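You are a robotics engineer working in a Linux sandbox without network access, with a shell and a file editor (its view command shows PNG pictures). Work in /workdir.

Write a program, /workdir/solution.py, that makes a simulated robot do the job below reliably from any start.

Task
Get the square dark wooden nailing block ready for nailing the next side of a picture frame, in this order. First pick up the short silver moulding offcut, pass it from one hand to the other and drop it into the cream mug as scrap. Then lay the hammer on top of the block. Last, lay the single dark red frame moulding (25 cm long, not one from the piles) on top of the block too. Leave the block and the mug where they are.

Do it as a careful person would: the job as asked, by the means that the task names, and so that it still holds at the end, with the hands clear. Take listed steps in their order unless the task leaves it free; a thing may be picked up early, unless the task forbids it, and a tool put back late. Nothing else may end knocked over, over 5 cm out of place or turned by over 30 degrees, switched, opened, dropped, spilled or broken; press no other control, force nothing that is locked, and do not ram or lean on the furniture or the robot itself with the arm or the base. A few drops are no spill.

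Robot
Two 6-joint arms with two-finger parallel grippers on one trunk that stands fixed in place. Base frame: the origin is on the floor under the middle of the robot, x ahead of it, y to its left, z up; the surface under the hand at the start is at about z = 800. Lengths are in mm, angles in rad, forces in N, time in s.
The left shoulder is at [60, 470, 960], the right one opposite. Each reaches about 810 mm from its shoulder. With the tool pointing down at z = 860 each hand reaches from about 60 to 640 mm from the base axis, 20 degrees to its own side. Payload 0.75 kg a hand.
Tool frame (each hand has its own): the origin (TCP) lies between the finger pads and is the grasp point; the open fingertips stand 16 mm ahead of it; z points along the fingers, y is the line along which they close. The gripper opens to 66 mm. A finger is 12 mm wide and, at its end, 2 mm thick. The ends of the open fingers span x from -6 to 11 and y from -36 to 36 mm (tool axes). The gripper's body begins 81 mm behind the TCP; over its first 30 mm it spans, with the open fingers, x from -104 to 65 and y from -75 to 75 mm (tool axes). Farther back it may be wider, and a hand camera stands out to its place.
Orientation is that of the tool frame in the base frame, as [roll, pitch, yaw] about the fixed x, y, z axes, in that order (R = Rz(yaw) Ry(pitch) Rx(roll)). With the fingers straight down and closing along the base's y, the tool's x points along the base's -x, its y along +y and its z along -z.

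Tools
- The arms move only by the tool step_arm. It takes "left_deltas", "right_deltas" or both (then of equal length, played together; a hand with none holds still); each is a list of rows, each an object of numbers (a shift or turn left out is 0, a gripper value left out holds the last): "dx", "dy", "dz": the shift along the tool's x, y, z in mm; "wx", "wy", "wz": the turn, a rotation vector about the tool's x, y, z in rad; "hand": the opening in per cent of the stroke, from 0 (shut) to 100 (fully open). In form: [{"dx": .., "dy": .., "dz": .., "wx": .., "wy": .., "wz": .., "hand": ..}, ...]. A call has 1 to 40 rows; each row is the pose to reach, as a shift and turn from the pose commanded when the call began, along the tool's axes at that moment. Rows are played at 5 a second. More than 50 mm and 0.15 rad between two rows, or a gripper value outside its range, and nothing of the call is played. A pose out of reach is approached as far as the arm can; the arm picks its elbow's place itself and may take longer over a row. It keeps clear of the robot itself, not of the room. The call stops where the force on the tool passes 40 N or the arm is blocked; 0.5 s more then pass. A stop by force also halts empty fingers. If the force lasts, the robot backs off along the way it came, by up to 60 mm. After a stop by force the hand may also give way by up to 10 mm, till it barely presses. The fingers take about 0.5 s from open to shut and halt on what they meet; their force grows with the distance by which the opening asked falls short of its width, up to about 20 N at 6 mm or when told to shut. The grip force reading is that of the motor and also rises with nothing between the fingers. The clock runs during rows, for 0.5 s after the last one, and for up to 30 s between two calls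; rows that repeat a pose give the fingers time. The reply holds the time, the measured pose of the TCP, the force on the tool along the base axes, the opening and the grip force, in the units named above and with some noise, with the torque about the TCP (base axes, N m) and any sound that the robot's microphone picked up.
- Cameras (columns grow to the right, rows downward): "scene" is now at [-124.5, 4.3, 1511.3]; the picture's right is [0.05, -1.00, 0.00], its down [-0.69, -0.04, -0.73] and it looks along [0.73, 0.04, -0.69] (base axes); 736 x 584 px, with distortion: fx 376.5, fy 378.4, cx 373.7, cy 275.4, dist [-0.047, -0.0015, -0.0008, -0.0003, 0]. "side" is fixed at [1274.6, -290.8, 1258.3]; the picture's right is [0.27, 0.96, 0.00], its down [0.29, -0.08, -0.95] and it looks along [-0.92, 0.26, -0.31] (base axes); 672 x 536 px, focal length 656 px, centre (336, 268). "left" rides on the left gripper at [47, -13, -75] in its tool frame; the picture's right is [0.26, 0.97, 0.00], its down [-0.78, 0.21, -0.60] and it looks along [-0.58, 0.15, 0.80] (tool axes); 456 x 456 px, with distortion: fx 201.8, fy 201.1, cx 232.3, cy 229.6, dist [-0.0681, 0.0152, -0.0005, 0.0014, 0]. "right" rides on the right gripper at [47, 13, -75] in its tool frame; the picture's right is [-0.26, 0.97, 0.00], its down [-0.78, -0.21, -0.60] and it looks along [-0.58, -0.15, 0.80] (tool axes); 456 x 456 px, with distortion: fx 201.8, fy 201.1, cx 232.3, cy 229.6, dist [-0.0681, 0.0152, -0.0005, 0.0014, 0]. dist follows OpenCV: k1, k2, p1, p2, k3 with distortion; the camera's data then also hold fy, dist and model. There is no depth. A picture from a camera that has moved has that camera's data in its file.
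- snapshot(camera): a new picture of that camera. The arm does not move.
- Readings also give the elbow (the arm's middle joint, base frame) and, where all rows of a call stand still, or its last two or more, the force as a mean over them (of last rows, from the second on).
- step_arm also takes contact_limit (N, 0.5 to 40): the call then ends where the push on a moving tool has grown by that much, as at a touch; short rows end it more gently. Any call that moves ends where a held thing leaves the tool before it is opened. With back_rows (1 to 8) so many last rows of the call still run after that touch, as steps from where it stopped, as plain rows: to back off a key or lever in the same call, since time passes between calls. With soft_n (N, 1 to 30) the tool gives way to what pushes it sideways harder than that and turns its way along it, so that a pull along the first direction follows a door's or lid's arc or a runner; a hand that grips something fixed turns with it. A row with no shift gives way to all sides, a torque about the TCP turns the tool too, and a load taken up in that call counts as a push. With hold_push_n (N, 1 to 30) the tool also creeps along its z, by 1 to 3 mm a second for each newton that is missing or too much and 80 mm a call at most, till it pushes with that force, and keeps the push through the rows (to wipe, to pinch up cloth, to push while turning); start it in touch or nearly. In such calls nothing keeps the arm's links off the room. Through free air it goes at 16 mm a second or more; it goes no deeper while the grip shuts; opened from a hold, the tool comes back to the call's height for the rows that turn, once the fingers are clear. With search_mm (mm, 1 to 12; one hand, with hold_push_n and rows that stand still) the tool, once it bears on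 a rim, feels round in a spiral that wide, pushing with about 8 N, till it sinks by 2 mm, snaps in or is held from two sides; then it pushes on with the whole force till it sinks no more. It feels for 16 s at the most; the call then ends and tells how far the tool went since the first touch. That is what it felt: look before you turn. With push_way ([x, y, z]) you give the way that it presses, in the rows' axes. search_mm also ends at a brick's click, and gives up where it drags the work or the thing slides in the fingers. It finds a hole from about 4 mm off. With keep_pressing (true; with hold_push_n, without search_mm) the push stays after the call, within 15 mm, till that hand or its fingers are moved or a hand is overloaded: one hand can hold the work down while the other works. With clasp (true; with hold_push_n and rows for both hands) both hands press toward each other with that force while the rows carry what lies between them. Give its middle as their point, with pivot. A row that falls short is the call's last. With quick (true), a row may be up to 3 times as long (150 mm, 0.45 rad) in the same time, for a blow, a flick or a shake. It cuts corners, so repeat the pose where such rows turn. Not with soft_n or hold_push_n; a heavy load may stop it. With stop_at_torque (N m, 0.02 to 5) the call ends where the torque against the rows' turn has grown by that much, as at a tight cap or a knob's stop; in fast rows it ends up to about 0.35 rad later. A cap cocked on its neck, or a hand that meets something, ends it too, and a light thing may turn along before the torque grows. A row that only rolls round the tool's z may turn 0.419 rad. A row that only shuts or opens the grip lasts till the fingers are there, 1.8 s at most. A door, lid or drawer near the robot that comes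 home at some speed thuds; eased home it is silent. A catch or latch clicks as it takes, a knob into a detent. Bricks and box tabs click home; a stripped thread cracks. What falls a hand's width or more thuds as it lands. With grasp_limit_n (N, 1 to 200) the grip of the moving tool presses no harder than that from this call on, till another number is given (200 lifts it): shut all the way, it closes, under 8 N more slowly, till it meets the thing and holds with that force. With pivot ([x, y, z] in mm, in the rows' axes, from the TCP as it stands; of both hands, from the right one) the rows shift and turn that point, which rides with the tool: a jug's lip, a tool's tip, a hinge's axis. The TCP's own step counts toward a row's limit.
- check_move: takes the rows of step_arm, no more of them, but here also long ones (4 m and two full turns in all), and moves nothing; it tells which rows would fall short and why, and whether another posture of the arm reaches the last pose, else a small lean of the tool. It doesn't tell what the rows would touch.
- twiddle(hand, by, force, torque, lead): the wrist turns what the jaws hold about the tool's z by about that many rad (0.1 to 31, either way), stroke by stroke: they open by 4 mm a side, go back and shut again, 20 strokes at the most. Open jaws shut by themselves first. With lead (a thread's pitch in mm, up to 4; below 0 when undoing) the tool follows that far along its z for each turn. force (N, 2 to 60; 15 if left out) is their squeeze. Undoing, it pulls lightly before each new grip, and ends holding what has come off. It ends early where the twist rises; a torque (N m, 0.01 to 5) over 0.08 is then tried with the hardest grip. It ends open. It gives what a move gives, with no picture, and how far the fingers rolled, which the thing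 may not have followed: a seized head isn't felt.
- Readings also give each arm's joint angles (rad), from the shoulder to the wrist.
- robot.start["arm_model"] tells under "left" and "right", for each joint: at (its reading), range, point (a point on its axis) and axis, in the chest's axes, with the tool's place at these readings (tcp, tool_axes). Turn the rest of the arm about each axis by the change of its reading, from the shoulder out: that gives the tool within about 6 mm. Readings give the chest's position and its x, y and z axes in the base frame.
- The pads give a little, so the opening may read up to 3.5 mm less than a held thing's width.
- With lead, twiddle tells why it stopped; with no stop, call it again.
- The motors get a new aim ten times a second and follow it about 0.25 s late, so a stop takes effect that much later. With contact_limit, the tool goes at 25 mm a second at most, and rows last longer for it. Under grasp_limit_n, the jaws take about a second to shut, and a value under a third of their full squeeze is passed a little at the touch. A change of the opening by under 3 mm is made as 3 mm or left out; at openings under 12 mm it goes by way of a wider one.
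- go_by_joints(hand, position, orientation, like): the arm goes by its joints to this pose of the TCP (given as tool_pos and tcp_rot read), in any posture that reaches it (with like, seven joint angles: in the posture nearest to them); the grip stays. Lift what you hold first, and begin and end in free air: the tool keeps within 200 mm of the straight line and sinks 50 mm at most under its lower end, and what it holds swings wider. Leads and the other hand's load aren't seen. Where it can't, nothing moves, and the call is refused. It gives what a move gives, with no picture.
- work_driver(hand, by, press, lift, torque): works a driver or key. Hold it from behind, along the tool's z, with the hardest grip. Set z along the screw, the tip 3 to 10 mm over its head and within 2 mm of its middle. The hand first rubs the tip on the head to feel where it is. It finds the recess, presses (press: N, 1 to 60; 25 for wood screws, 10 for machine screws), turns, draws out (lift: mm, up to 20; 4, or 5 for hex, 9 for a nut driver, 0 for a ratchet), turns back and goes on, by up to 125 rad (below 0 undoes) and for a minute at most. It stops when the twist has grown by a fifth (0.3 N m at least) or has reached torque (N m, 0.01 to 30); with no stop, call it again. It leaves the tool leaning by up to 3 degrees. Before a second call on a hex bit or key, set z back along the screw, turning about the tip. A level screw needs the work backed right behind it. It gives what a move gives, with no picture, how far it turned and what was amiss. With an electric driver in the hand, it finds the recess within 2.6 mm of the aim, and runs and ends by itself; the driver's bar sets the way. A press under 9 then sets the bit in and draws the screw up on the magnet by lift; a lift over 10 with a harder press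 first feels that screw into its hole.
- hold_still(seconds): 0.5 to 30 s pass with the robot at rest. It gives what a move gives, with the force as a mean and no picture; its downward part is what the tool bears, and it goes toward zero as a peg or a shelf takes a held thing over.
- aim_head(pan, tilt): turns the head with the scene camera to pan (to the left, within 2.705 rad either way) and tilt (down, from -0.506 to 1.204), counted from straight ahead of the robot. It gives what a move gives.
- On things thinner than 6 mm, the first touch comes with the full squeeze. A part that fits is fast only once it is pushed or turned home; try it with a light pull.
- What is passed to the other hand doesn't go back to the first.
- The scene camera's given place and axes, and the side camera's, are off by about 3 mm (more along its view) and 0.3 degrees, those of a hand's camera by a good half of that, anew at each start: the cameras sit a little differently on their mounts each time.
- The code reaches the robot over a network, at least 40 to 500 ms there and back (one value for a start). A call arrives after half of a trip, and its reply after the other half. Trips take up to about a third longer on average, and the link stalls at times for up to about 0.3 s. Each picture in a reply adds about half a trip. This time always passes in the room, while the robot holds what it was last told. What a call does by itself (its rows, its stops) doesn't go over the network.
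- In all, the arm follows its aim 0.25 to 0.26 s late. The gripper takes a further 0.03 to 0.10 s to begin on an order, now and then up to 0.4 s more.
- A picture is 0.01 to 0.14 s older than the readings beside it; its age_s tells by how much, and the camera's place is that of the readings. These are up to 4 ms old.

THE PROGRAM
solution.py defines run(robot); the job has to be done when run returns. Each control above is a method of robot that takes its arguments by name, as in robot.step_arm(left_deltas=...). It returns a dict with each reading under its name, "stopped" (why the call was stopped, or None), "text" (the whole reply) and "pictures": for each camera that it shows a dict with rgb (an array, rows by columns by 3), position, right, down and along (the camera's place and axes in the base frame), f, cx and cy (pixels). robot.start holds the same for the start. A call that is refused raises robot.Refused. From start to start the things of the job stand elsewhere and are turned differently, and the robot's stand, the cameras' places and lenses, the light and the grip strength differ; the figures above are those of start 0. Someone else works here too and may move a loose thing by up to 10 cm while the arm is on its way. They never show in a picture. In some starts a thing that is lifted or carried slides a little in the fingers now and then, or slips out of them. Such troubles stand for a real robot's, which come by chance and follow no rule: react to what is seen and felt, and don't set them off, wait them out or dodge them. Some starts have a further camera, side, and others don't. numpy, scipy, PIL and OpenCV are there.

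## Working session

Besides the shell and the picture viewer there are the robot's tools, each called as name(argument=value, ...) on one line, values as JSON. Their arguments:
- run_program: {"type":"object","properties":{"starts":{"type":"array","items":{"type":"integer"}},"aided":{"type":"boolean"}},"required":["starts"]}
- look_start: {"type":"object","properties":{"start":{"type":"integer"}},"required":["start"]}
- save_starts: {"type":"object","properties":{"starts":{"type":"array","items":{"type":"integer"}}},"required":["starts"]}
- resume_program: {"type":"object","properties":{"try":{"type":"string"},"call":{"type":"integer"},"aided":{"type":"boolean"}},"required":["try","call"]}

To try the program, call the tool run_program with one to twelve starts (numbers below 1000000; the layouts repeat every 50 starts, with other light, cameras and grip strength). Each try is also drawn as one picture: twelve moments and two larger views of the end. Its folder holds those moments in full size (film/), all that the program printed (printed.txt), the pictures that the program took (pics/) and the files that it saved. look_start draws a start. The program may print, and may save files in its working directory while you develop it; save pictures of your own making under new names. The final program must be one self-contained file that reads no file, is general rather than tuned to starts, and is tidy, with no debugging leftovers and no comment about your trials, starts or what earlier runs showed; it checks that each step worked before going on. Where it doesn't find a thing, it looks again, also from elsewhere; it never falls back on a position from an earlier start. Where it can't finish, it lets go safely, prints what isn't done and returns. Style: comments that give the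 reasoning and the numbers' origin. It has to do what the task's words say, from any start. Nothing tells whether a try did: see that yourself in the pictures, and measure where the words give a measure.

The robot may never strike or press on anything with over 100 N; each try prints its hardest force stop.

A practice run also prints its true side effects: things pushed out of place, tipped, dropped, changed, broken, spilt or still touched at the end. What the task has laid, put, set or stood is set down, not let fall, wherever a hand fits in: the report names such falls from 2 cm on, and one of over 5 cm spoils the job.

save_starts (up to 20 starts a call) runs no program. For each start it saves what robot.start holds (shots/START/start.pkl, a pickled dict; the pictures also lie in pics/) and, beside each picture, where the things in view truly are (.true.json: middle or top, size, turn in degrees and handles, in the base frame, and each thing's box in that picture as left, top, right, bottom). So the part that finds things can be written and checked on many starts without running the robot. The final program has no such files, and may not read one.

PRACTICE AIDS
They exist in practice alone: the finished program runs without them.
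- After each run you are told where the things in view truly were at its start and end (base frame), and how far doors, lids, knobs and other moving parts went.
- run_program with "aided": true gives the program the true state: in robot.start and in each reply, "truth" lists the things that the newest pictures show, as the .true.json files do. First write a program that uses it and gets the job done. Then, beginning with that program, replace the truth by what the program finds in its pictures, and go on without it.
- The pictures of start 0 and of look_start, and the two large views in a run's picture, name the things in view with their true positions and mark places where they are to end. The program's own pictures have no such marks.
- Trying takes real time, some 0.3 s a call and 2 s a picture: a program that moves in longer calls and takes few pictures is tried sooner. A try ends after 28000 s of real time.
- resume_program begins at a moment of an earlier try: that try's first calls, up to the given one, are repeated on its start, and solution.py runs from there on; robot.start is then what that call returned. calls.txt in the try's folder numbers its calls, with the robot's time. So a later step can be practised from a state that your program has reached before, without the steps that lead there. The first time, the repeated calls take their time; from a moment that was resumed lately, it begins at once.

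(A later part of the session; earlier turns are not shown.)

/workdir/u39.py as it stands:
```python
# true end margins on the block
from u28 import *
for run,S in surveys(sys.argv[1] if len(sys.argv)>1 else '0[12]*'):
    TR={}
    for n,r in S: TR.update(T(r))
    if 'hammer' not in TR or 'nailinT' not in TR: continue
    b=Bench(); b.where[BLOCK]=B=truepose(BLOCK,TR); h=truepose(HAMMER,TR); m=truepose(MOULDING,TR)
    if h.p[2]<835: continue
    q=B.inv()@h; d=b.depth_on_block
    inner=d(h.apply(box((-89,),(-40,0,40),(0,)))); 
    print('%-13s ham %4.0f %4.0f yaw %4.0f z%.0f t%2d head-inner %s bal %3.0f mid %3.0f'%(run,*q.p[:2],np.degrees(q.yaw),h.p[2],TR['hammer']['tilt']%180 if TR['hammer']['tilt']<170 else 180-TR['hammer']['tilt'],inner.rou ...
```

run_program(starts=[100,101,104,106,108,110,113,115,117,119,122,124], aided=true)

```text
start 100: the program ran to its end; ended at 194 s after 129 calls; force stops 0; side effects: none; picture: runs/024_start100/film.png
truly, at the start (base frame, mm): silver moulding offcut middle [326.0, 430.0, 809.0], turned -165.0 degrees; mug middle [402.0, -352.0, 847.0], turned -95.0 degrees; hammer middle [498.0, -95.0, 810.0], turned -12.0 degrees; nailing block top [522.0, 100.0, 830.0], turned -91.0 degrees; twenty-five centimetre red frame moulding middle [544.0, 271.0, 809.0], turned -12.0 degrees; nailing block middle [530.0, 100.0, 818.0], turned -90.0 degrees
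truly, at the end (base frame, mm): silver moulding offcut middle [398.0, -326.0, 838.0], turned -51.0 degrees; mug middle [402.0, -352.0, 847.0], turned -95.0 degrees; hammer middle [533.0, 72.0, 844.0], turned 13.0 degrees; nailing block top [522.0, 99.0, 830.0], turned -91.0 degrees; twenty-five centimetre red frame moulding middle [485.0, 159.0, 839.0], turned 10.0 degrees; drill speed switch middle [423.0, -487.0, 826.0], slid to 0.0 (shut 0.0, open 10.0); charcoal picture frame middle [294.0, -574.0, 827.0], turned -92.0 degrees; cordless drill middle [423.0, -560.0, 825.0], turned -3.0 degrees; black picture frame middle [292.0, -572.0, 809.0], turned -90.0 degrees; drill trigger middle [448.0, -558.0, 825.0], slid to -0.0 (shut 0.0, open 8.0); drill clutch ring middle [487.0, -518.0, 825.0], turned to -0.0 degrees (shut 0.0, open 288.0); rear battery catch middle [385.0, -649.0, 826.0], turned to -0.0 degrees (shut 0.0, open 10.0); drill battery middle [414.0, -649.0, 825.0], turned -3.0 degrees; drill chuck middle [520.0, -520.0, 824.0], turned to -0.0 degrees (shut 0.0, open 360.0); bronze water bottle middle [555.0, -742.0, 919.0], turned -90.0 degrees; black spacer strip middle [566.0, -621.0, 803.0], turned -161.0 degrees
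truly, parts that move: drill speed switch slides from 0 (shut) to 10 (open) mm: 0 at the start, 0 to 0 on the way, 0 at the end; drill trigger slides from 0 (shut) to 8 (open) mm: -0 at the start, -0 to -0 on the way, -0 at the end; drill clutch ring turns from 0 (shut) to 288 (open) degrees: -0 at the start, -0 to -0 on the way, -0 at the end; rear battery catch turns from 0 (shut) to 10 (open) degrees: -0 at the start, -0 to -0 on the way, -0 at the end; drill chuck turns from 0 (shut) to 360 (open) degrees: -0 at the start, -0 to -0 on the way, -0 at the end; red mini drawer slides from 0 (shut) to 88 (open) mm: 0 at the start, 0 to 0 on the way, 0 at the end; blue mini drawer slides from 0 (shut) to 88 (open) mm: -0 at the start, -0 to -0 on the way, -0 at the end; green mini drawer slides from 0 (shut) to 88 (open) mm: -0 at the start, -0 to -0 on the way, -0 at the end
[91] !! lay_on_block ["right hand out of reach, approached as far as the arm can: row 1 (row 1: the arm can't take that pose from thi"]
[129] Done.
[129] t 193.6 cpu 23

start 101: the program ran to its end; ended at 217 s after 129 calls; force stops 0; side effects: none; picture: runs/024_start101/film.png
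truly, at the start (base frame, mm): silver moulding offcut middle [299.0, 399.0, 809.0], turned -2.0 degrees; mug middle [279.0, -286.0, 847.0], turned -65.0 degrees; hammer middle [584.0, -248.0, 810.0], turned -61.0 degrees; nailing block top [522.0, 50.0, 830.0], turned -91.0 degrees; twenty-five centimetre red frame moulding middle [503.0, 356.0, 809.0], turned -125.0 degrees; nailing block middle [530.0, 50.0, 818.0], turned -90.0 degrees
truly, at the end (base frame, mm): silver moulding offcut middle [278.0, -278.0, 837.0], turned -51.0 degrees; mug middle [279.0, -286.0, 847.0], turned -65.0 degrees; hammer middle [530.0, 24.0, 844.0], turned 14.0 degrees; nailing block top [522.0, 50.0, 830.0], turned -91.0 degrees; twenty-five centimetre red frame moulding middle [483.0, 101.0, 839.0], turned -176.0 degrees; drill speed switch middle [423.0, -537.0, 826.0], slid to 0.0 (shut 0.0, open 10.0); cordless drill middle [423.0, -610.0, 825.0], turned -3.0 degrees; charcoal picture frame middle [294.0, -624.0, 827.0], turned -92.0 degrees; drill trigger middle [448.0, -608.0, 825.0], slid to -0.0 (shut 0.0, open 8.0); black picture frame middle [292.0, -622.0, 809.0], turned -90.0 degrees; drill clutch ring middle [487.0, -568.0, 825.0], turned to -0.0 degrees (shut 0.0, open 288.0); drill chuck middle [520.0, -570.0, 824.0], turned to -0.0 degrees (shut 0.0, open 360.0); rear battery catch middle [385.0, -699.0, 826.0], turned to -0.0 degrees (shut 0.0, open 10.0); drill battery middle [414.0, -699.0, 825.0], turned -3.0 degrees; black spacer strip middle [566.0, -671.0, 803.0], turned -161.0 degrees; black spacer strip middle [581.0, -655.0, 803.0], turned -161.0 degrees
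truly, parts that move: drill speed switch slides from 0 (shut) to 10 (open) mm: 0 at the start, 0 to 0 on the way, 0 at the end; drill trigger slides from 0 (shut) to 8 (open) mm: -0 at the start, -0 to -0 on the way, -0 at the end; drill clutch ring turns from 0 (shut) to 288 (open) degrees: -0 at the start, -0 to -0 on the way, -0 at the end; drill chuck turns from 0 (shut) to 360 (open) degrees: -0 at the start, -0 to -0 on the way, -0 at the end; rear battery catch turns from 0 (shut) to 10 (open) degrees: -0 at the start, -0 to -0 on the way, -0 at the end; front clamp screw turns from 0 (shut) to 1440 (open) degrees: 0 at the start, 0 to 0 on the way, 0 at the end; red mini drawer slides from 0 (shut) to 88 (open) mm: 0 at the start, 0 to 0 on the way, 0 at the end; blue mini drawer slides from 0 (shut) to 88 (open) mm: -0 at the start, -0 to -0 on the way, -0 at the end
[129] Done.
[129] t 217.0 cpu 23

start 104: the program ran to its end; ended at 275 s after 140 calls; force stops 0; side effects: none; picture: runs/024_start104/film.png
truly, at the start (base frame, mm): silver moulding offcut middle [303.0, 203.0, 809.0], turned 117.0 degrees; mug middle [398.0, -233.0, 847.0], turned 89.0 degrees; hammer middle [549.0, -354.0, 810.0], turned -93.0 degrees; nailing block top [522.0, 0.0, 830.0], turned -91.0 degrees; twenty-five centimetre red frame moulding middle [490.0, 273.0, 809.0], turned -48.0 degrees; nailing block middle [530.0, 0.0, 818.0], turned -90.0 degrees
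truly, at the end (base frame, mm): silver moulding offcut middle [391.0, -244.0, 838.0], turned -50.0 degrees; mug middle [398.0, -233.0, 847.0], turned 89.0 degrees; hammer middle [524.0, -54.0, 840.0], turned -173.0 degrees; nailing block top [524.0, 2.0, 830.0], turned -91.0 degrees; twenty-five centimetre red frame moulding middle [495.0, 51.0, 839.0], turned 17.0 degrees; drill speed switch middle [423.0, -587.0, 826.0], slid to 0.0 (shut 0.0, open 10.0); cordless drill middle [423.0, -660.0, 825.0], turned -3.0 degrees; charcoal picture frame middle [294.0, -674.0, 827.0], turned -92.0 degrees; drill clutch ring middle [487.0, -618.0, 825.0], turned to -0.0 degrees (shut 0.0, open 288.0); drill trigger middle [448.0, -658.0, 825.0], slid to -0.0 (shut 0.0, open 8.0); black picture frame middle [292.0, -672.0, 809.0], turned -90.0 degrees; drill chuck middle [520.0, -620.0, 824.0], turned to -0.0 degrees (shut 0.0, open 360.0); rear battery catch middle [385.0, -749.0, 826.0], turned to -0.0 degrees (shut 0.0, open 10.0); drill battery middle [414.0, -749.0, 825.0], turned -3.0 degrees; front clamp screw middle [508.0, 710.0, 823.0], turned to 0.0 degrees (shut 0.0, open 1440.0); front clamp jaw middle [560.0, 710.0, 821.0], slid to 0.0 (shut 0.0, open 12.0)
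truly, parts that move: drill speed switch slides from 0 (shut) to 10 (open) mm: 0 at the start, 0 to 0 on the way, 0 at the end; drill clutch ring turns from 0 (shut) to 288 (open) degrees: -0 at the start, -0 to -0 on the way, -0 at the end; drill trigger slides from 0 (shut) to 8 (open) mm: -0 at the start, -0 to -0 on the way, -0 at the end; drill chuck turns from 0 (shut) to 360 (open) degrees: -0 at the start, -0 to -0 on the way, -0 at the end; rear battery catch turns from 0 (shut) to 10 (open) degrees: -0 at the start, -0 to -0 on the way, -0 at the end; red mini drawer slides from 0 (shut) to 88 (open) mm: 0 at the start, 0 to 0 on the way, 0 at the end; blue mini drawer slides from 0 (shut) to 88 (open) mm: -0 at the start, -0 to -0 on the way, -0 at the end; front clamp screw turns from 0 (shut) to 1440 (open) degrees: 0 at the start, 0 to 0 on the way, 0 at the end
[9] Setback: the silver offcut has been moved.
[140] Done.
[140] t 274.4 cpu 27

start 106: the program ran to its end; ended at 225 s after 145 calls; force stops 0; side effects: none; picture: runs/024_start106/film.png
truly, at the start (base frame, mm): silver moulding offcut middle [493.0, 338.0, 809.0], turned -90.0 degrees; mug middle [354.0, -318.0, 847.0], turned 64.0 degrees; hammer middle [549.0, -344.0, 810.0], turned -125.0 degrees; nailing block top [572.0, 50.0, 830.0], turned -91.0 degrees; twenty-five centimetre red frame moulding middle [571.0, 357.0, 809.0], turned 102.0 degrees; drill speed switch middle [473.0, -537.0, 826.0], slid to 0.0 (shut 0.0, open 10.0); nailing block middle [580.0, 50.0, 818.0], turned -90.0 degrees
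truly, at the end (base frame, mm): silver moulding offcut middle [350.0, -343.0, 838.0], turned -65.0 degrees; mug middle [354.0, -318.0, 847.0], turned 64.0 degrees; hammer middle [510.0, -10.0, 840.0], turned -161.0 degrees; nailing block top [571.0, 50.0, 830.0], turned -91.0 degrees; twenty-five centimetre red frame moulding middle [536.0, 107.0, 839.0], turned -168.0 degrees; charcoal picture frame middle [344.0, -624.0, 827.0], turned -92.0 degrees; drill speed switch middle [473.0, -537.0, 826.0], slid to 0.0 (shut 0.0, open 10.0); black picture frame middle [342.0, -622.0, 809.0], turned -90.0 degrees; cordless drill middle [473.0, -610.0, 825.0], turned -3.0 degrees; drill trigger middle [498.0, -607.0, 825.0], slid to -0.0 (shut 0.0, open 8.0); drill clutch ring middle [537.0, -568.0, 825.0], turned to -0.0 degrees (shut 0.0, open 288.0); rear battery catch middle [436.0, -699.0, 826.0], turned to -0.0 degrees (shut 0.0, open 10.0); drill chuck middle [570.0, -570.0, 824.0], turned to -0.0 degrees (shut 0.0, open 360.0); drill battery middle [464.0, -699.0, 825.0], turned -3.0 degrees; black spacer strip middle [616.0, -670.0, 803.0], turned -161.0 degrees
truly, parts that move: drill speed switch slides from 0 (shut) to 10 (open) mm: 0 at the start, 0 to 0 on the way, 0 at the end; drill trigger slides from 0 (shut) to 8 (open) mm: -0 at the start, -0 to -0 on the way, -0 at the end; drill clutch ring turns from 0 (shut) to 288 (open) degrees: -0 at the start, -0 to -0 on the way, -0 at the end; rear battery catch turns from 0 (shut) to 10 (open) degrees: -0 at the start, -0 to -0 on the way, -0 at the end; drill chuck turns from 0 (shut) to 360 (open) degrees: -0 at the start, -0 to -0 on the way, -0 at the end; front clamp screw turns from 0 (shut) to 1440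 (open) degrees: 0 at the start, 0 to 0 on the way, 0 at the end; blue mini drawer slides from 0 (shut) to 88 (open) mm: -0 at the start, -0 to -0 on the way, -0 at the end; red mini drawer slides from 0 (shut) to 88 (open) mm: 0 at the start, 0 to 0 on the way, 0 at the end
[107] Setback: the red moulding is not where it was seen.
[145] Done.
[145] t 225.1 cpu 27

start 108: the program ran to its end; ended at 230 s after 144 calls; force stops 0; side effects: none; picture: runs/024_start108/film.png
truly, at the start (base frame, mm): silver moulding offcut middle [423.0, 401.0, 809.0], turned 53.0 degrees; mug middle [273.0, -244.0, 847.0], turned -40.0 degrees; hammer middle [704.0, -155.0, 810.0], turned -8.0 degrees; nailing block top [522.0, 50.0, 830.0], turned -91.0 degrees; twenty-five centimetre red frame moulding middle [557.0, 289.0, 809.0], turned 68.0 degrees; nailing block middle [530.0, 50.0, 818.0], turned -90.0 degrees
truly, at the end (base frame, mm): silver moulding offcut middle [263.0, -223.0, 838.0], turned 64.0 degrees; mug middle [273.0, -244.0, 847.0], turned -40.0 degrees; hammer middle [561.0, 26.0, 844.0], turned 10.0 degrees; nailing block top [523.0, 53.0, 830.0], turned -91.0 degrees; twenty-five centimetre red frame moulding middle [492.0, 105.0, 839.0], turned 6.0 degrees; drill speed switch middle [423.0, -537.0, 826.0], slid to 0.0 (shut 0.0, open 10.0); cordless drill middle [423.0, -610.0, 825.0], turned -3.0 degrees; charcoal picture frame middle [294.0, -624.0, 827.0], turned -92.0 degrees; drill trigger middle [448.0, -607.0, 825.0], slid to -0.0 (shut 0.0, open 8.0); black picture frame middle [292.0, -622.0, 809.0], turned -90.0 degrees; drill clutch ring middle [487.0, -568.0, 825.0], turned to -0.0 degrees (shut 0.0, open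 288.0); drill chuck middle [520.0, -570.0, 824.0], turned to -0.0 degrees (shut 0.0, open 360.0); rear battery catch middle [386.0, -699.0, 826.0], turned to -0.0 degrees (shut 0.0, open 10.0); drill battery middle [414.0, -699.0, 825.0], turned -3.0 degrees; black spacer strip middle [566.0, -670.0, 803.0], turned -161.0 degrees; black spacer strip middle [582.0, -655.0, 803.0], turned -161.0 degrees
truly, parts that move: drill speed switch slides from 0 (shut) to 10 (open) mm: 0 at the start, 0 to 0 on the way, 0 at the end; drill trigger slides from 0 (shut) to 8 (open) mm: -0 at the start, -0 to -0 on the way, -0 at the end; drill clutch ring turns from 0 (shut) to 288 (open) degrees: -0 at the start, -0 to -0 on the way, -0 at the end; drill chuck turns from 0 (shut) to 360 (open) degrees: -0 at the start, -0 to -0 on the way, -0 at the end; rear battery catch turns from 0 (shut) to 10 (open) degrees: -0 at the start, -0 to -0 on the way, -0 at the end; blue mini drawer slides from 0 (shut) to 88 (open) mm: -0 at the start, -0 to -0 on the way, -0 at the end; red mini drawer slides from 0 (shut) to 88 (open) mm: 0 at the start, 0 to 0 on the way, 0 at the end; green mini drawer slides from 0 (shut) to 88 (open) mm: -0 at the start, -0 to -0 on the way, -0 at the end
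[7] Setback: the silver offcut has been moved.
[144] Done.
[144] t 229.8 cpu 27

start 110: the program ran to its end; ended at 214 s after 132 calls; force stops 0; side effects: none; picture: runs/024_start110/film.png
truly, at the start (base frame, mm): silver moulding offcut middle [259.0, 279.0, 809.0], turned 121.0 degrees; mug middle [370.0, -372.0, 847.0], turned 101.0 degrees; hammer middle [601.0, -332.0, 810.0], turned -113.0 degrees; nailing block top [522.0, 0.0, 830.0], turned -91.0 degrees; twenty-five centimetre red frame moulding middle [447.0, 274.0, 809.0], turned 89.0 degrees; nailing block middle [530.0, 0.0, 818.0], turned -90.0 degrees; drill speed switch middle [423.0, -587.0, 826.0], slid to 0.0 (shut 0.0, open 10.0)
truly, at the end (base frame, mm): silver moulding offcut middle [367.0, -397.0, 838.0], turned 48.0 degrees; mug middle [371.0, -372.0, 847.0], turned 101.0 degrees; hammer middle [507.0, -46.0, 840.0], turned -174.0 degrees; nailing block top [522.0, 0.0, 830.0], turned -91.0 degrees; twenty-five centimetre red frame moulding middle [492.0, 50.0, 839.0], turned -165.0 degrees; drill speed switch middle [423.0, -587.0, 826.0], slid to 0.0 (shut 0.0, open 10.0); cordless drill middle [423.0, -660.0, 825.0], turned -3.0 degrees; charcoal picture frame middle [294.0, -674.0, 827.0], turned -92.0 degrees; drill clutch ring middle [487.0, -618.0, 825.0], turned to -0.0 degrees (shut 0.0, open 288.0); drill trigger middle [448.0, -657.0, 825.0], slid to -0.0 (shut 0.0, open 8.0); black picture frame middle [292.0, -672.0, 809.0], turned -90.0 degrees; drill chuck middle [520.0, -620.0, 824.0], turned to -0.0 degrees (shut 0.0, open 360.0); rear battery catch middle [386.0, -749.0, 826.0], turned to -0.0 degrees (shut 0.0, open 10.0);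 drill battery middle [414.0, -749.0, 825.0], turned -3.0 degrees; front clamp screw middle [508.0, 710.0, 823.0], turned to 0.0 degrees (shut 0.0, open 1440.0); front clamp jaw middle [560.0, 710.0, 821.0], slid to 0.0 (shut 0.0, open 12.0)
truly, parts that move: drill speed switch slides from 0 (shut) to 10 (open) mm: 0 at the start, 0 to 0 on the way, 0 at the end; drill clutch ring turns from 0 (shut) to 288 (open) degrees: -0 at the start, -0 to -0 on the way, -0 at the end; drill trigger slides from 0 (shut) to 8 (open) mm: -0 at the start, -0 to -0 on the way, -0 at the end; drill chuck turns from 0 (shut) to 360 (open) degrees: -0 at the start, -0 to -0 on the way, -0 at the end; rear battery catch turns from 0 (shut) to 10 (open) degrees: -0 at the start, -0 to -0 on the way, -0 at the end; front clamp screw turns from 0 (shut) to 1440 (open) degrees: 0 at the start, 0 to 0 on the way, 0 at the end; red mini drawer slides from 0 (shut) to 88 (open) mm: 0 at the start, 0 to 0 on the way, 0 at the end; front clamp jaw slides from 0 (shut) to 12 (open) mm: 0 at the start, 0 to 0 on the way, 0 at the end
[132] Done.
[132] t 213.5 cpu 22

start 113: the program ran to its end; ended at 273 s after 146 calls; force stops 0; side effects: none; picture: runs/024_start113/film.png
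truly, at the start (base frame, mm): silver moulding offcut middle [237.0, 198.0, 809.0], turned 85.0 degrees; mug middle [386.0, -388.0, 847.0], turned -22.0 degrees; hammer middle [571.0, -173.0, 810.0], turned -1.0 degrees; nailing block top [522.0, 0.0, 830.0], turned -91.0 degrees; twenty-five centimetre red frame moulding middle [524.0, 316.0, 809.0], turned -121.0 degrees; nailing block middle [530.0, 0.0, 818.0], turned -90.0 degrees
truly, at the end (base frame, mm): silver moulding offcut middle [364.0, -372.0, 838.0], turned -61.0 degrees; mug middle [386.0, -388.0, 847.0], turned -22.0 degrees; hammer middle [532.0, -21.0, 844.0], turned 16.0 degrees; nailing block top [522.0, 0.0, 830.0], turned -91.0 degrees; twenty-five centimetre red frame moulding middle [503.0, 66.0, 839.0], turned 7.0 degrees; drill speed switch middle [423.0, -587.0, 826.0], slid to 0.0 (shut 0.0, open 10.0); cordless drill middle [423.0, -660.0, 825.0], turned -3.0 degrees; charcoal picture frame middle [294.0, -674.0, 827.0], turned -92.0 degrees; drill clutch ring middle [487.0, -618.0, 825.0], turned to -0.0 degrees (shut 0.0, open 288.0); drill trigger middle [448.0, -657.0, 825.0], slid to -0.0 (shut 0.0, open 8.0); black picture frame middle [292.0, -672.0, 809.0], turned -90.0 degrees; drill chuck middle [520.0, -620.0, 824.0], turned to -0.0 degrees (shut 0.0, open 360.0); rear battery catch middle [386.0, -749.0, 826.0], turned to -0.0 degrees (shut 0.0, open 10.0); drill battery middle [414.0, -749.0, 825.0], turned -3.0 degrees; front clamp screw middle [508.0, 710.0, 823.0], turned to 0.0 degrees (shut 0.0, open 1440.0); front clamp jaw middle [560.0, 710.0, 821.0], slid to 0.0 (shut 0.0, open 12.0)
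truly, parts that move: drill speed switch slides from 0 (shut) to 10 (open) mm: 0 at the start, 0 to 0 on the way, 0 at the end; drill clutch ring turns from 0 (shut) to 288 (open) degrees: -0 at the start, -0 to -0 on the way, -0 at the end; drill trigger slides from 0 (shut) to 8 (open) mm: -0 at the start, -0 to -0 on the way, -0 at the end; drill chuck turns from 0 (shut) to 360 (open) degrees: -0 at the start, -0 to -0 on the way, -0 at the end; rear battery catch turns from 0 (shut) to 10 (open) degrees: -0 at the start, -0 to -0 on the way, -0 at the end; front clamp screw turns from 0 (shut) to 1440 (open) degrees: 0 at the start, 0 to 0 on the way, 0 at the end; front clamp jaw slides from 0 (shut) to 12 (open) mm: 0 at the start, 0 to 0 on the way, 0 at the end; red mini drawer slides from 0 (shut) to 88 (open) mm: 0 at the start, 0 to 0 on the way, 0 at the end
[110] !! pick ['stopped in row 9 (left hand): the held thing left the tool; the commanded pose is now the measured one']
[110] Setback: the red moulding slipped in the left hand.
[146] Done.
[146] t 272.5 cpu 27

start 115: the program ran to its end; ended at 263 s after 158 calls; force stops 0; side effects: none; picture: runs/024_start115/film.png
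truly, at the start (base frame, mm): silver moulding offcut middle [276.0, 420.0, 809.0], turned -159.0 degrees; mug middle [314.0, -361.0, 847.0], turned -73.0 degrees; hammer middle [653.0, -170.0, 810.0], turned -84.0 degrees; nailing block top [522.0, 100.0, 830.0], turned -91.0 degrees; twenty-five centimetre red frame moulding middle [393.0, 372.0, 809.0], turned -77.0 degrees; nailing block middle [530.0, 100.0, 818.0], turned -90.0 degrees
truly, at the end (base frame, mm): silver moulding offcut middle [307.0, -354.0, 838.0], turned 74.0 degrees; mug middle [314.0, -361.0, 847.0], turned -73.0 degrees; hammer middle [469.0, 32.0, 840.0], turned -157.0 degrees; nailing block top [522.0, 99.0, 830.0], turned -91.0 degrees; twenty-five centimetre red frame moulding middle [509.0, 154.0, 839.0], turned 18.0 degrees; drill speed switch middle [423.0, -487.0, 826.0], slid to 0.0 (shut 0.0, open 10.0); charcoal picture frame middle [294.0, -574.0, 827.0], turned -92.0 degrees; cordless drill middle [423.0, -560.0, 825.0], turned -3.0 degrees; black picture frame middle [292.0, -572.0, 809.0], turned -90.0 degrees; drill trigger middle [448.0, -557.0, 825.0], slid to -0.0 (shut 0.0, open 8.0); drill clutch ring middle [487.0, -518.0, 825.0], turned to -0.0 degrees (shut 0.0, open 288.0); rear battery catch middle [386.0, -649.0, 826.0], turned to -0.0 degrees (shut 0.0, open 10.0); drill chuck middle [520.0, -520.0, 824.0], turned to -0.0 degrees (shut 0.0, open 360.0); drill battery middle [414.0, -649.0, 825.0], turned -3.0 degrees; bronze water bottle middle [555.0, -742.0, 919.0], turned -90.0 degrees; black spacer strip middle [566.0, -620.0, 803.0], turned -161.0 degrees
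truly, parts that move: drill speed switch slides from 0 (shut) to 10 (open) mm: 0 at the start, 0 to 0 on the way, 0 at the end; drill trigger slides from 0 (shut) to 8 (open) mm: -0 at the start, -0 to -0 on the way, -0 at the end; drill clutch ring turns from 0 (shut) to 288 (open) degrees: -0 at the start, -0 to -0 on the way, -0 at the end; rear battery catch turns from 0 (shut) to 10 (open) degrees: -0 at the start, -0 to -0 on the way, -0 at the end; drill chuck turns from 0 (shut) to 360 (open) degrees: -0 at the start, -0 to -0 on the way, -0 at the end; red mini drawer slides from 0 (shut) to 88 (open) mm: 0 at the start, 0 to 0 on the way, 0 at the end
[89] pulled hammer (46.0, 0)
[158] Done.
[158] t 263.2 cpu 27

start 117: the program ran to its end; ended at 221 s after 132 calls; force stops 1, the hardest at 40 N; side effects: none; picture: runs/024_start117/film.png
truly, at the start (base frame, mm): silver moulding offcut middle [431.0, 476.0, 809.0], turned 103.0 degrees; mug middle [325.0, -361.0, 847.0], turned -136.0 degrees; hammer middle [385.0, -82.0, 810.0], turned 178.0 degrees; nailing block top [522.0, 100.0, 830.0], turned -91.0 degrees; twenty-five centimetre red frame moulding middle [590.0, 368.0, 809.0], turned -82.0 degrees; nailing block middle [530.0, 100.0, 818.0], turned -90.0 degrees
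truly, at the end (base frame, mm): silver moulding offcut middle [331.0, -357.0, 837.0], turned 53.0 degrees; mug middle [325.0, -361.0, 847.0], turned -136.0 degrees; hammer middle [512.0, 78.0, 840.0], turned 166.0 degrees; nailing block top [521.0, 103.0, 830.0], turned -91.0 degrees; twenty-five centimetre red frame moulding middle [491.0, 149.0, 839.0], turned -10.0 degrees; drill speed switch middle [423.0, -487.0, 826.0], slid to 0.0 (shut 0.0, open 10.0); charcoal picture frame middle [294.0, -574.0, 827.0], turned -92.0 degrees; cordless drill middle [423.0, -560.0, 825.0], turned -3.0 degrees; black picture frame middle [292.0, -572.0, 809.0], turned -90.0 degrees; drill trigger middle [448.0, -558.0, 825.0], slid to -0.0 (shut 0.0, open 8.0); drill clutch ring middle [487.0, -518.0, 825.0], turned to -0.0 degrees (shut 0.0, open 288.0); rear battery catch middle [385.0, -649.0, 826.0], turned to -0.0 degrees (shut 0.0, open 10.0); drill chuck middle [520.0, -520.0, 824.0], turned to -0.0 degrees (shut 0.0, open 360.0); drill battery middle [414.0, -649.0, 825.0], turned -3.0 degrees; black spacer strip middle [566.0, -621.0, 803.0], turned -161.0 degrees; bronze water bottle middle [555.0, -742.0, 919.0], turned -90.0 degrees
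truly, parts that move: drill speed switch slides from 0 (shut) to 10 (open) mm: 0 at the start, 0 to 0 on the way, 0 at the end; drill trigger slides from 0 (shut) to 8 (open) mm: -0 at the start, -0 to -0 on the way, -0 at the end; drill clutch ring turns from 0 (shut) to 288 (open) degrees: -0 at the start, -0 to -0 on the way, -0 at the end; rear battery catch turns from 0 (shut) to 10 (open) degrees: -0 at the start, -0 to -0 on the way, -0 at the end; drill chuck turns from 0 (shut) to 360 (open) degrees: -0 at the start, -0 to -0 on the way, -0 at the end; blue mini drawer slides from 0 (shut) to 88 (open) mm: -0 at the start, -0 to -0 on the way, -0 at the end; red mini drawer slides from 0 (shut) to 88 (open) mm: 0 at the start, 0 to 0 on the way, 0 at the end; green mini drawer slides from 0 (shut) to 88 (open) mm: -0 at the start, -0 to -0 on the way, -0 at the end
[79] !! pick ['stops so far: 1, the hardest at 40 N', 'stopped in row 3 (left hand): the force on the tool passed its limit at 40 N (the readings are from after the ']
[132] Done.
[132] t 221.0 cpu 23

start 119: the program ran to its end; ended at 266 s after 146 calls; force stops 0; side effects: none; picture: runs/024_start119/film.png
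truly, at the start (base frame, mm): silver moulding offcut middle [234.0, 251.0, 809.0], turned -84.0 degrees; mug middle [423.0, -310.0, 847.0], turned -62.0 degrees; hammer middle [710.0, -276.0, 810.0], turned -24.0 degrees; nailing block top [522.0, 0.0, 830.0], turned -91.0 degrees; twenty-five centimetre red frame moulding middle [414.0, 197.0, 809.0], turned -178.0 degrees; nailing block middle [530.0, 0.0, 818.0], turned -90.0 degrees
truly, at the end (base frame, mm): silver moulding offcut middle [421.0, -302.0, 838.0], turned -54.0 degrees; mug middle [423.0, -310.0, 847.0], turned -62.0 degrees; hammer middle [532.0, -16.0, 844.0], turned 16.0 degrees; nailing block top [522.0, -1.0, 830.0], turned -91.0 degrees; twenty-five centimetre red frame moulding middle [492.0, 64.0, 839.0], turned -175.0 degrees; drill speed switch middle [423.0, -587.0, 826.0], slid to 0.0 (shut 0.0, open 10.0); cordless drill middle [423.0, -660.0, 825.0], turned -3.0 degrees; charcoal picture frame middle [294.0, -674.0, 827.0], turned -92.0 degrees; drill clutch ring middle [487.0, -618.0, 825.0], turned to -0.0 degrees (shut 0.0, open 288.0); drill trigger middle [448.0, -658.0, 825.0], slid to -0.0 (shut 0.0, open 8.0); black picture frame middle [292.0, -672.0, 809.0], turned -90.0 degrees; drill chuck middle [520.0, -620.0, 824.0], turned to -0.0 degrees (shut 0.0, open 360.0); rear battery catch middle [385.0, -749.0, 826.0], turned to -0.0 degrees (shut 0.0, open 10.0); drill battery middle [414.0, -749.0, 825.0], turned -3.0 degrees; front clamp screw middle [508.0, 710.0, 823.0], turned to 0.0 degrees (shut 0.0, open 1440.0); front clamp jaw middle [560.0, 710.0, 821.0], slid to 0.0 (shut 0.0, open 12.0)
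truly, parts that move: drill speed switch slides from 0 (shut) to 10 (open) mm: 0 at the start, 0 to 0 on the way, 0 at the end; drill clutch ring turns from 0 (shut) to 288 (open) degrees: -0 at the start, -0 to -0 on the way, -0 at the end; drill trigger slides from 0 (shut) to 8 (open) mm: -0 at the start, -0 to -0 on the way, -0 at the end; drill chuck turns from 0 (shut) to 360 (open) degrees: -0 at the start, -0 to -0 on the way, -0 at the end; rear battery catch turns from 0 (shut) to 10 (open) degrees: -0 at the start, -0 to -0 on the way, -0 at the end; front clamp screw turns from 0 (shut) to 1440 (open) degrees: 0 at the start, 0 to 0 on the way, 0 at the end; front clamp jaw slides from 0 (shut) to 12 (open) mm: 0 at the start, 0 to 0 on the way, 0 at the end; red mini drawer slides from 0 (shut) to 88 (open) mm: 0 at the start, 0 to 0 on the way, 0 at the end
[5] Setback: the silver offcut is not where it was seen.
[79] Setback: the hammer has been moved.
[146] Done.
[146] t 266.3 cpu 29

start 122: the program ran to its end; ended at 195 s after 124 calls; force stops 0; side effects: none; picture: runs/024_start122/film.png
truly, at the start (base frame, mm): silver moulding offcut middle [241.0, 329.0, 809.0], turned -106.0 degrees; mug middle [275.0, -172.0, 847.0], turned 50.0 degrees; hammer middle [524.0, -279.0, 810.0], turned -72.0 degrees; nailing block top [522.0, 50.0, 830.0], turned -91.0 degrees; twenty-five centimetre red frame moulding middle [472.0, 197.0, 809.0], turned -8.0 degrees; nailing block middle [530.0, 50.0, 818.0], turned -90.0 degrees
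truly, at the end (base frame, mm): silver moulding offcut middle [266.0, -176.0, 837.0], turned 74.0 degrees; mug middle [275.0, -172.0, 847.0], turned 50.0 degrees; hammer middle [521.0, 20.0, 840.0], turned 14.0 degrees; nailing block top [522.0, 50.0, 830.0], turned -91.0 degrees; twenty-five centimetre red frame moulding middle [482.0, 106.0, 839.0], turned 9.0 degrees; drill speed switch middle [423.0, -537.0, 826.0], slid to 0.0 (shut 0.0, open 10.0); cordless drill middle [423.0, -610.0, 825.0], turned -3.0 degrees; charcoal picture frame middle [294.0, -624.0, 827.0], turned -92.0 degrees; drill trigger middle [448.0, -608.0, 825.0], slid to -0.0 (shut 0.0, open 8.0); black picture frame middle [292.0, -622.0, 809.0], turned -90.0 degrees; drill clutch ring middle [487.0, -568.0, 825.0], turned to -0.0 degrees (shut 0.0, open 288.0); drill chuck middle [520.0, -570.0, 824.0], turned to -0.0 degrees (shut 0.0, open 360.0); rear battery catch middle [385.0, -699.0, 826.0], turned to -0.0 degrees (shut 0.0, open 10.0); drill battery middle [414.0, -699.0, 825.0], turned -3.0 degrees; front battery catch middle [442.0, -702.0, 825.0], turned to -0.0 degrees (shut 0.0, open 10.0); black spacer strip middle [566.0, -671.0, 803.0], turned -161.0 degrees
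truly, parts that move: drill speed switch slides from 0 (shut) to 10 (open) mm: 0 at the start, 0 to 0 on the way, 0 at the end; drill trigger slides from 0 (shut) to 8 (open) mm: -0 at the start, -0 to -0 on the way, -0 at the end; drill clutch ring turns from 0 (shut) to 288 (open) degrees: -0 at the start, -0 to -0 on the way, -0 at the end; drill chuck turns from 0 (shut) to 360 (open) degrees: -0 at the start, -0 to -0 on the way, -0 at the end; rear battery catch turns from 0 (shut) to 10 (open) degrees: -0 at the start, -0 to -0 on the way, -0 at the end; front battery catch turns from 0 (shut) to 10 (open) degrees: -0 at the start, -0 to -0 on the way, -0 at the end; front clamp screw turns from 0 (shut) to 1440 (open) degrees: 0 at the start, 0 to 0 on the way, 0 at the end; red mini drawer slides from 0 (shut) to 88 (open) mm: 0 at the start, 0 to 0 on the way, 0 at the end
[124] Done.
[124] t 195.3 cpu 23

start 124: the program ran to its end; ended at 215 s after 132 calls; force stops 0; side effects: none; picture: runs/024_start124/film.png
truly, at the start (base frame, mm): silver moulding offcut middle [521.0, 361.0, 809.0], turned 109.0 degrees; mug middle [366.0, -342.0, 847.0], turned 76.0 degrees; hammer middle [684.0, -130.0, 810.0], turned -10.0 degrees; nailing block top [572.0, 50.0, 830.0], turned -91.0 degrees; twenty-five centimetre red frame moulding middle [447.0, 297.0, 809.0], turned -94.0 degrees; nailing block middle [580.0, 50.0, 818.0], turned -90.0 degrees
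truly, at the end (base frame, mm): silver moulding offcut middle [359.0, -369.0, 837.0], turned 68.0 degrees; mug middle [366.0, -342.0, 847.0], turned 76.0 degrees; hammer middle [571.0, 40.0, 840.0], turned 15.0 degrees; nailing block top [572.0, 50.0, 830.0], turned -91.0 degrees; twenty-five centimetre red frame moulding middle [535.0, 120.0, 839.0], turned 13.0 degrees; charcoal picture frame middle [344.0, -624.0, 827.0], turned -92.0 degrees; drill speed switch middle [473.0, -537.0, 826.0], slid to 0.0 (shut 0.0, open 10.0); black picture frame middle [342.0, -622.0, 809.0], turned -90.0 degrees; cordless drill middle [473.0, -610.0, 825.0], turned -3.0 degrees; drill trigger middle [498.0, -608.0, 825.0], slid to -0.0 (shut 0.0, open 8.0); drill clutch ring middle [537.0, -568.0, 825.0], turned to -0.0 degrees (shut 0.0, open 288.0); rear battery catch middle [435.0, -699.0, 826.0], turned to -0.0 degrees (shut 0.0, open 10.0); drill chuck middle [570.0, -570.0, 824.0], turned to -0.0 degrees (shut 0.0, open 360.0); drill battery middle [464.0, -699.0, 825.0], turned -3.0 degrees; black spacer strip middle [616.0, -671.0, 803.0], turned -161.0 degrees; black spacer strip middle [611.0, -683.0, 803.0], turned -161.0 degrees
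truly, parts that move: drill speed switch slides from 0 (shut) to 10 (open) mm: 0 at the start, 0 to 0 on the way, 0 at the end; drill trigger slides from 0 (shut) to 8 (open) mm: -0 at the start, -0 to -0 on the way, -0 at the end; drill clutch ring turns from 0 (shut) to 288 (open) degrees: -0 at the start, -0 to -0 on the way, -0 at the end; rear battery catch turns from 0 (shut) to 10 (open) degrees: -0 at the start, -0 to -0 on the way, -0 at the end; drill chuck turns from 0 (shut) to 360 (open) degrees: -0 at the start, -0 to -0 on the way, -0 at the end; blue mini drawer slides from 0 (shut) to 88 (open) mm: -0 at the start, -0 to -0 on the way, -0 at the end; red mini drawer slides from 0 (shut) to 88 (open) mm: 0 at the start, 0 to 0 on the way, 0 at the end; green mini drawer slides from 0 (shut) to 88 (open) mm: -0 at the start, -0 to -0 on the way, -0 at the end
[132] Done.
[132] t 214.7 cpu 23
```

```bash
cd /workdir; rm -rf old/p_024; cp -r p old/p_024; python u39.py '024*'
```

```text
024_start100  ham   12  -30 yaw   14 z844 t 2 head-inner [10. 41. 31.] bal  52 mid  70 | red mid  41 z839 gap  39
024_start101  ham    9  -29 yaw   15 z844 t 2 head-inner [10. 38. 28.] bal  52 mid  71 | red mid  50 z839 gap  37
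024_start104  ham    1  -53 yaw -172 z840 t 0 head-inner [50. 44. 20.] bal  57 mid  47 | red mid  52 z839 gap  60
024_start106  ham  -61  -58 yaw -160 z840 t 0 head-inner [90. 72. 35.] bal  67 mid  42 | red mid  44 z839 gap  35
024_start108  ham   39  -29 yaw   11 z844 t 2 head-inner [14. 54. 59.] bal  56 mid  71 | red mid  49 z839 gap  33
024_start110  ham  -15  -43 yaw -173 z840 t 0 head-inner [64. 59. 28.] bal  66 mid  57 | red mid  51 z839 gap  49
024_start113  ham   11  -24 yaw   17 z844 t 2 head-inner [12. 41. 29.] bal  54 mid  76 | red mid  34 z839 gap  45
024_start115  ham  -53  -65 yaw -156 z840 t 0 head-inner [92. 71. 34.] bal  65 mid  35 | red mid  45 z839 gap  33
024_start117  ham   -8  -22 yaw  167 z840 t 0 head-inner [45. 54. 19.] bal  61 mid  78 | red mid  55 z839 gap  13
024_start119  ham   11  -18 yaw   17 z844 t 2 head-inner [18. 41. 29.] bal  54 mid  82 | red mid  36 z839 gap  41
024_start122  ham    0  -33 yaw   15 z840 t 0 head-inner [ 5. 29. 19.] bal  43 mid  67 | red mid  45 z839 gap  40
024_start124  ham    0  -13 yaw   16 z840 t 0 head-inner [24. 29. 18.] bal  43 mid  87 | red mid  31 z839 gap  30
```

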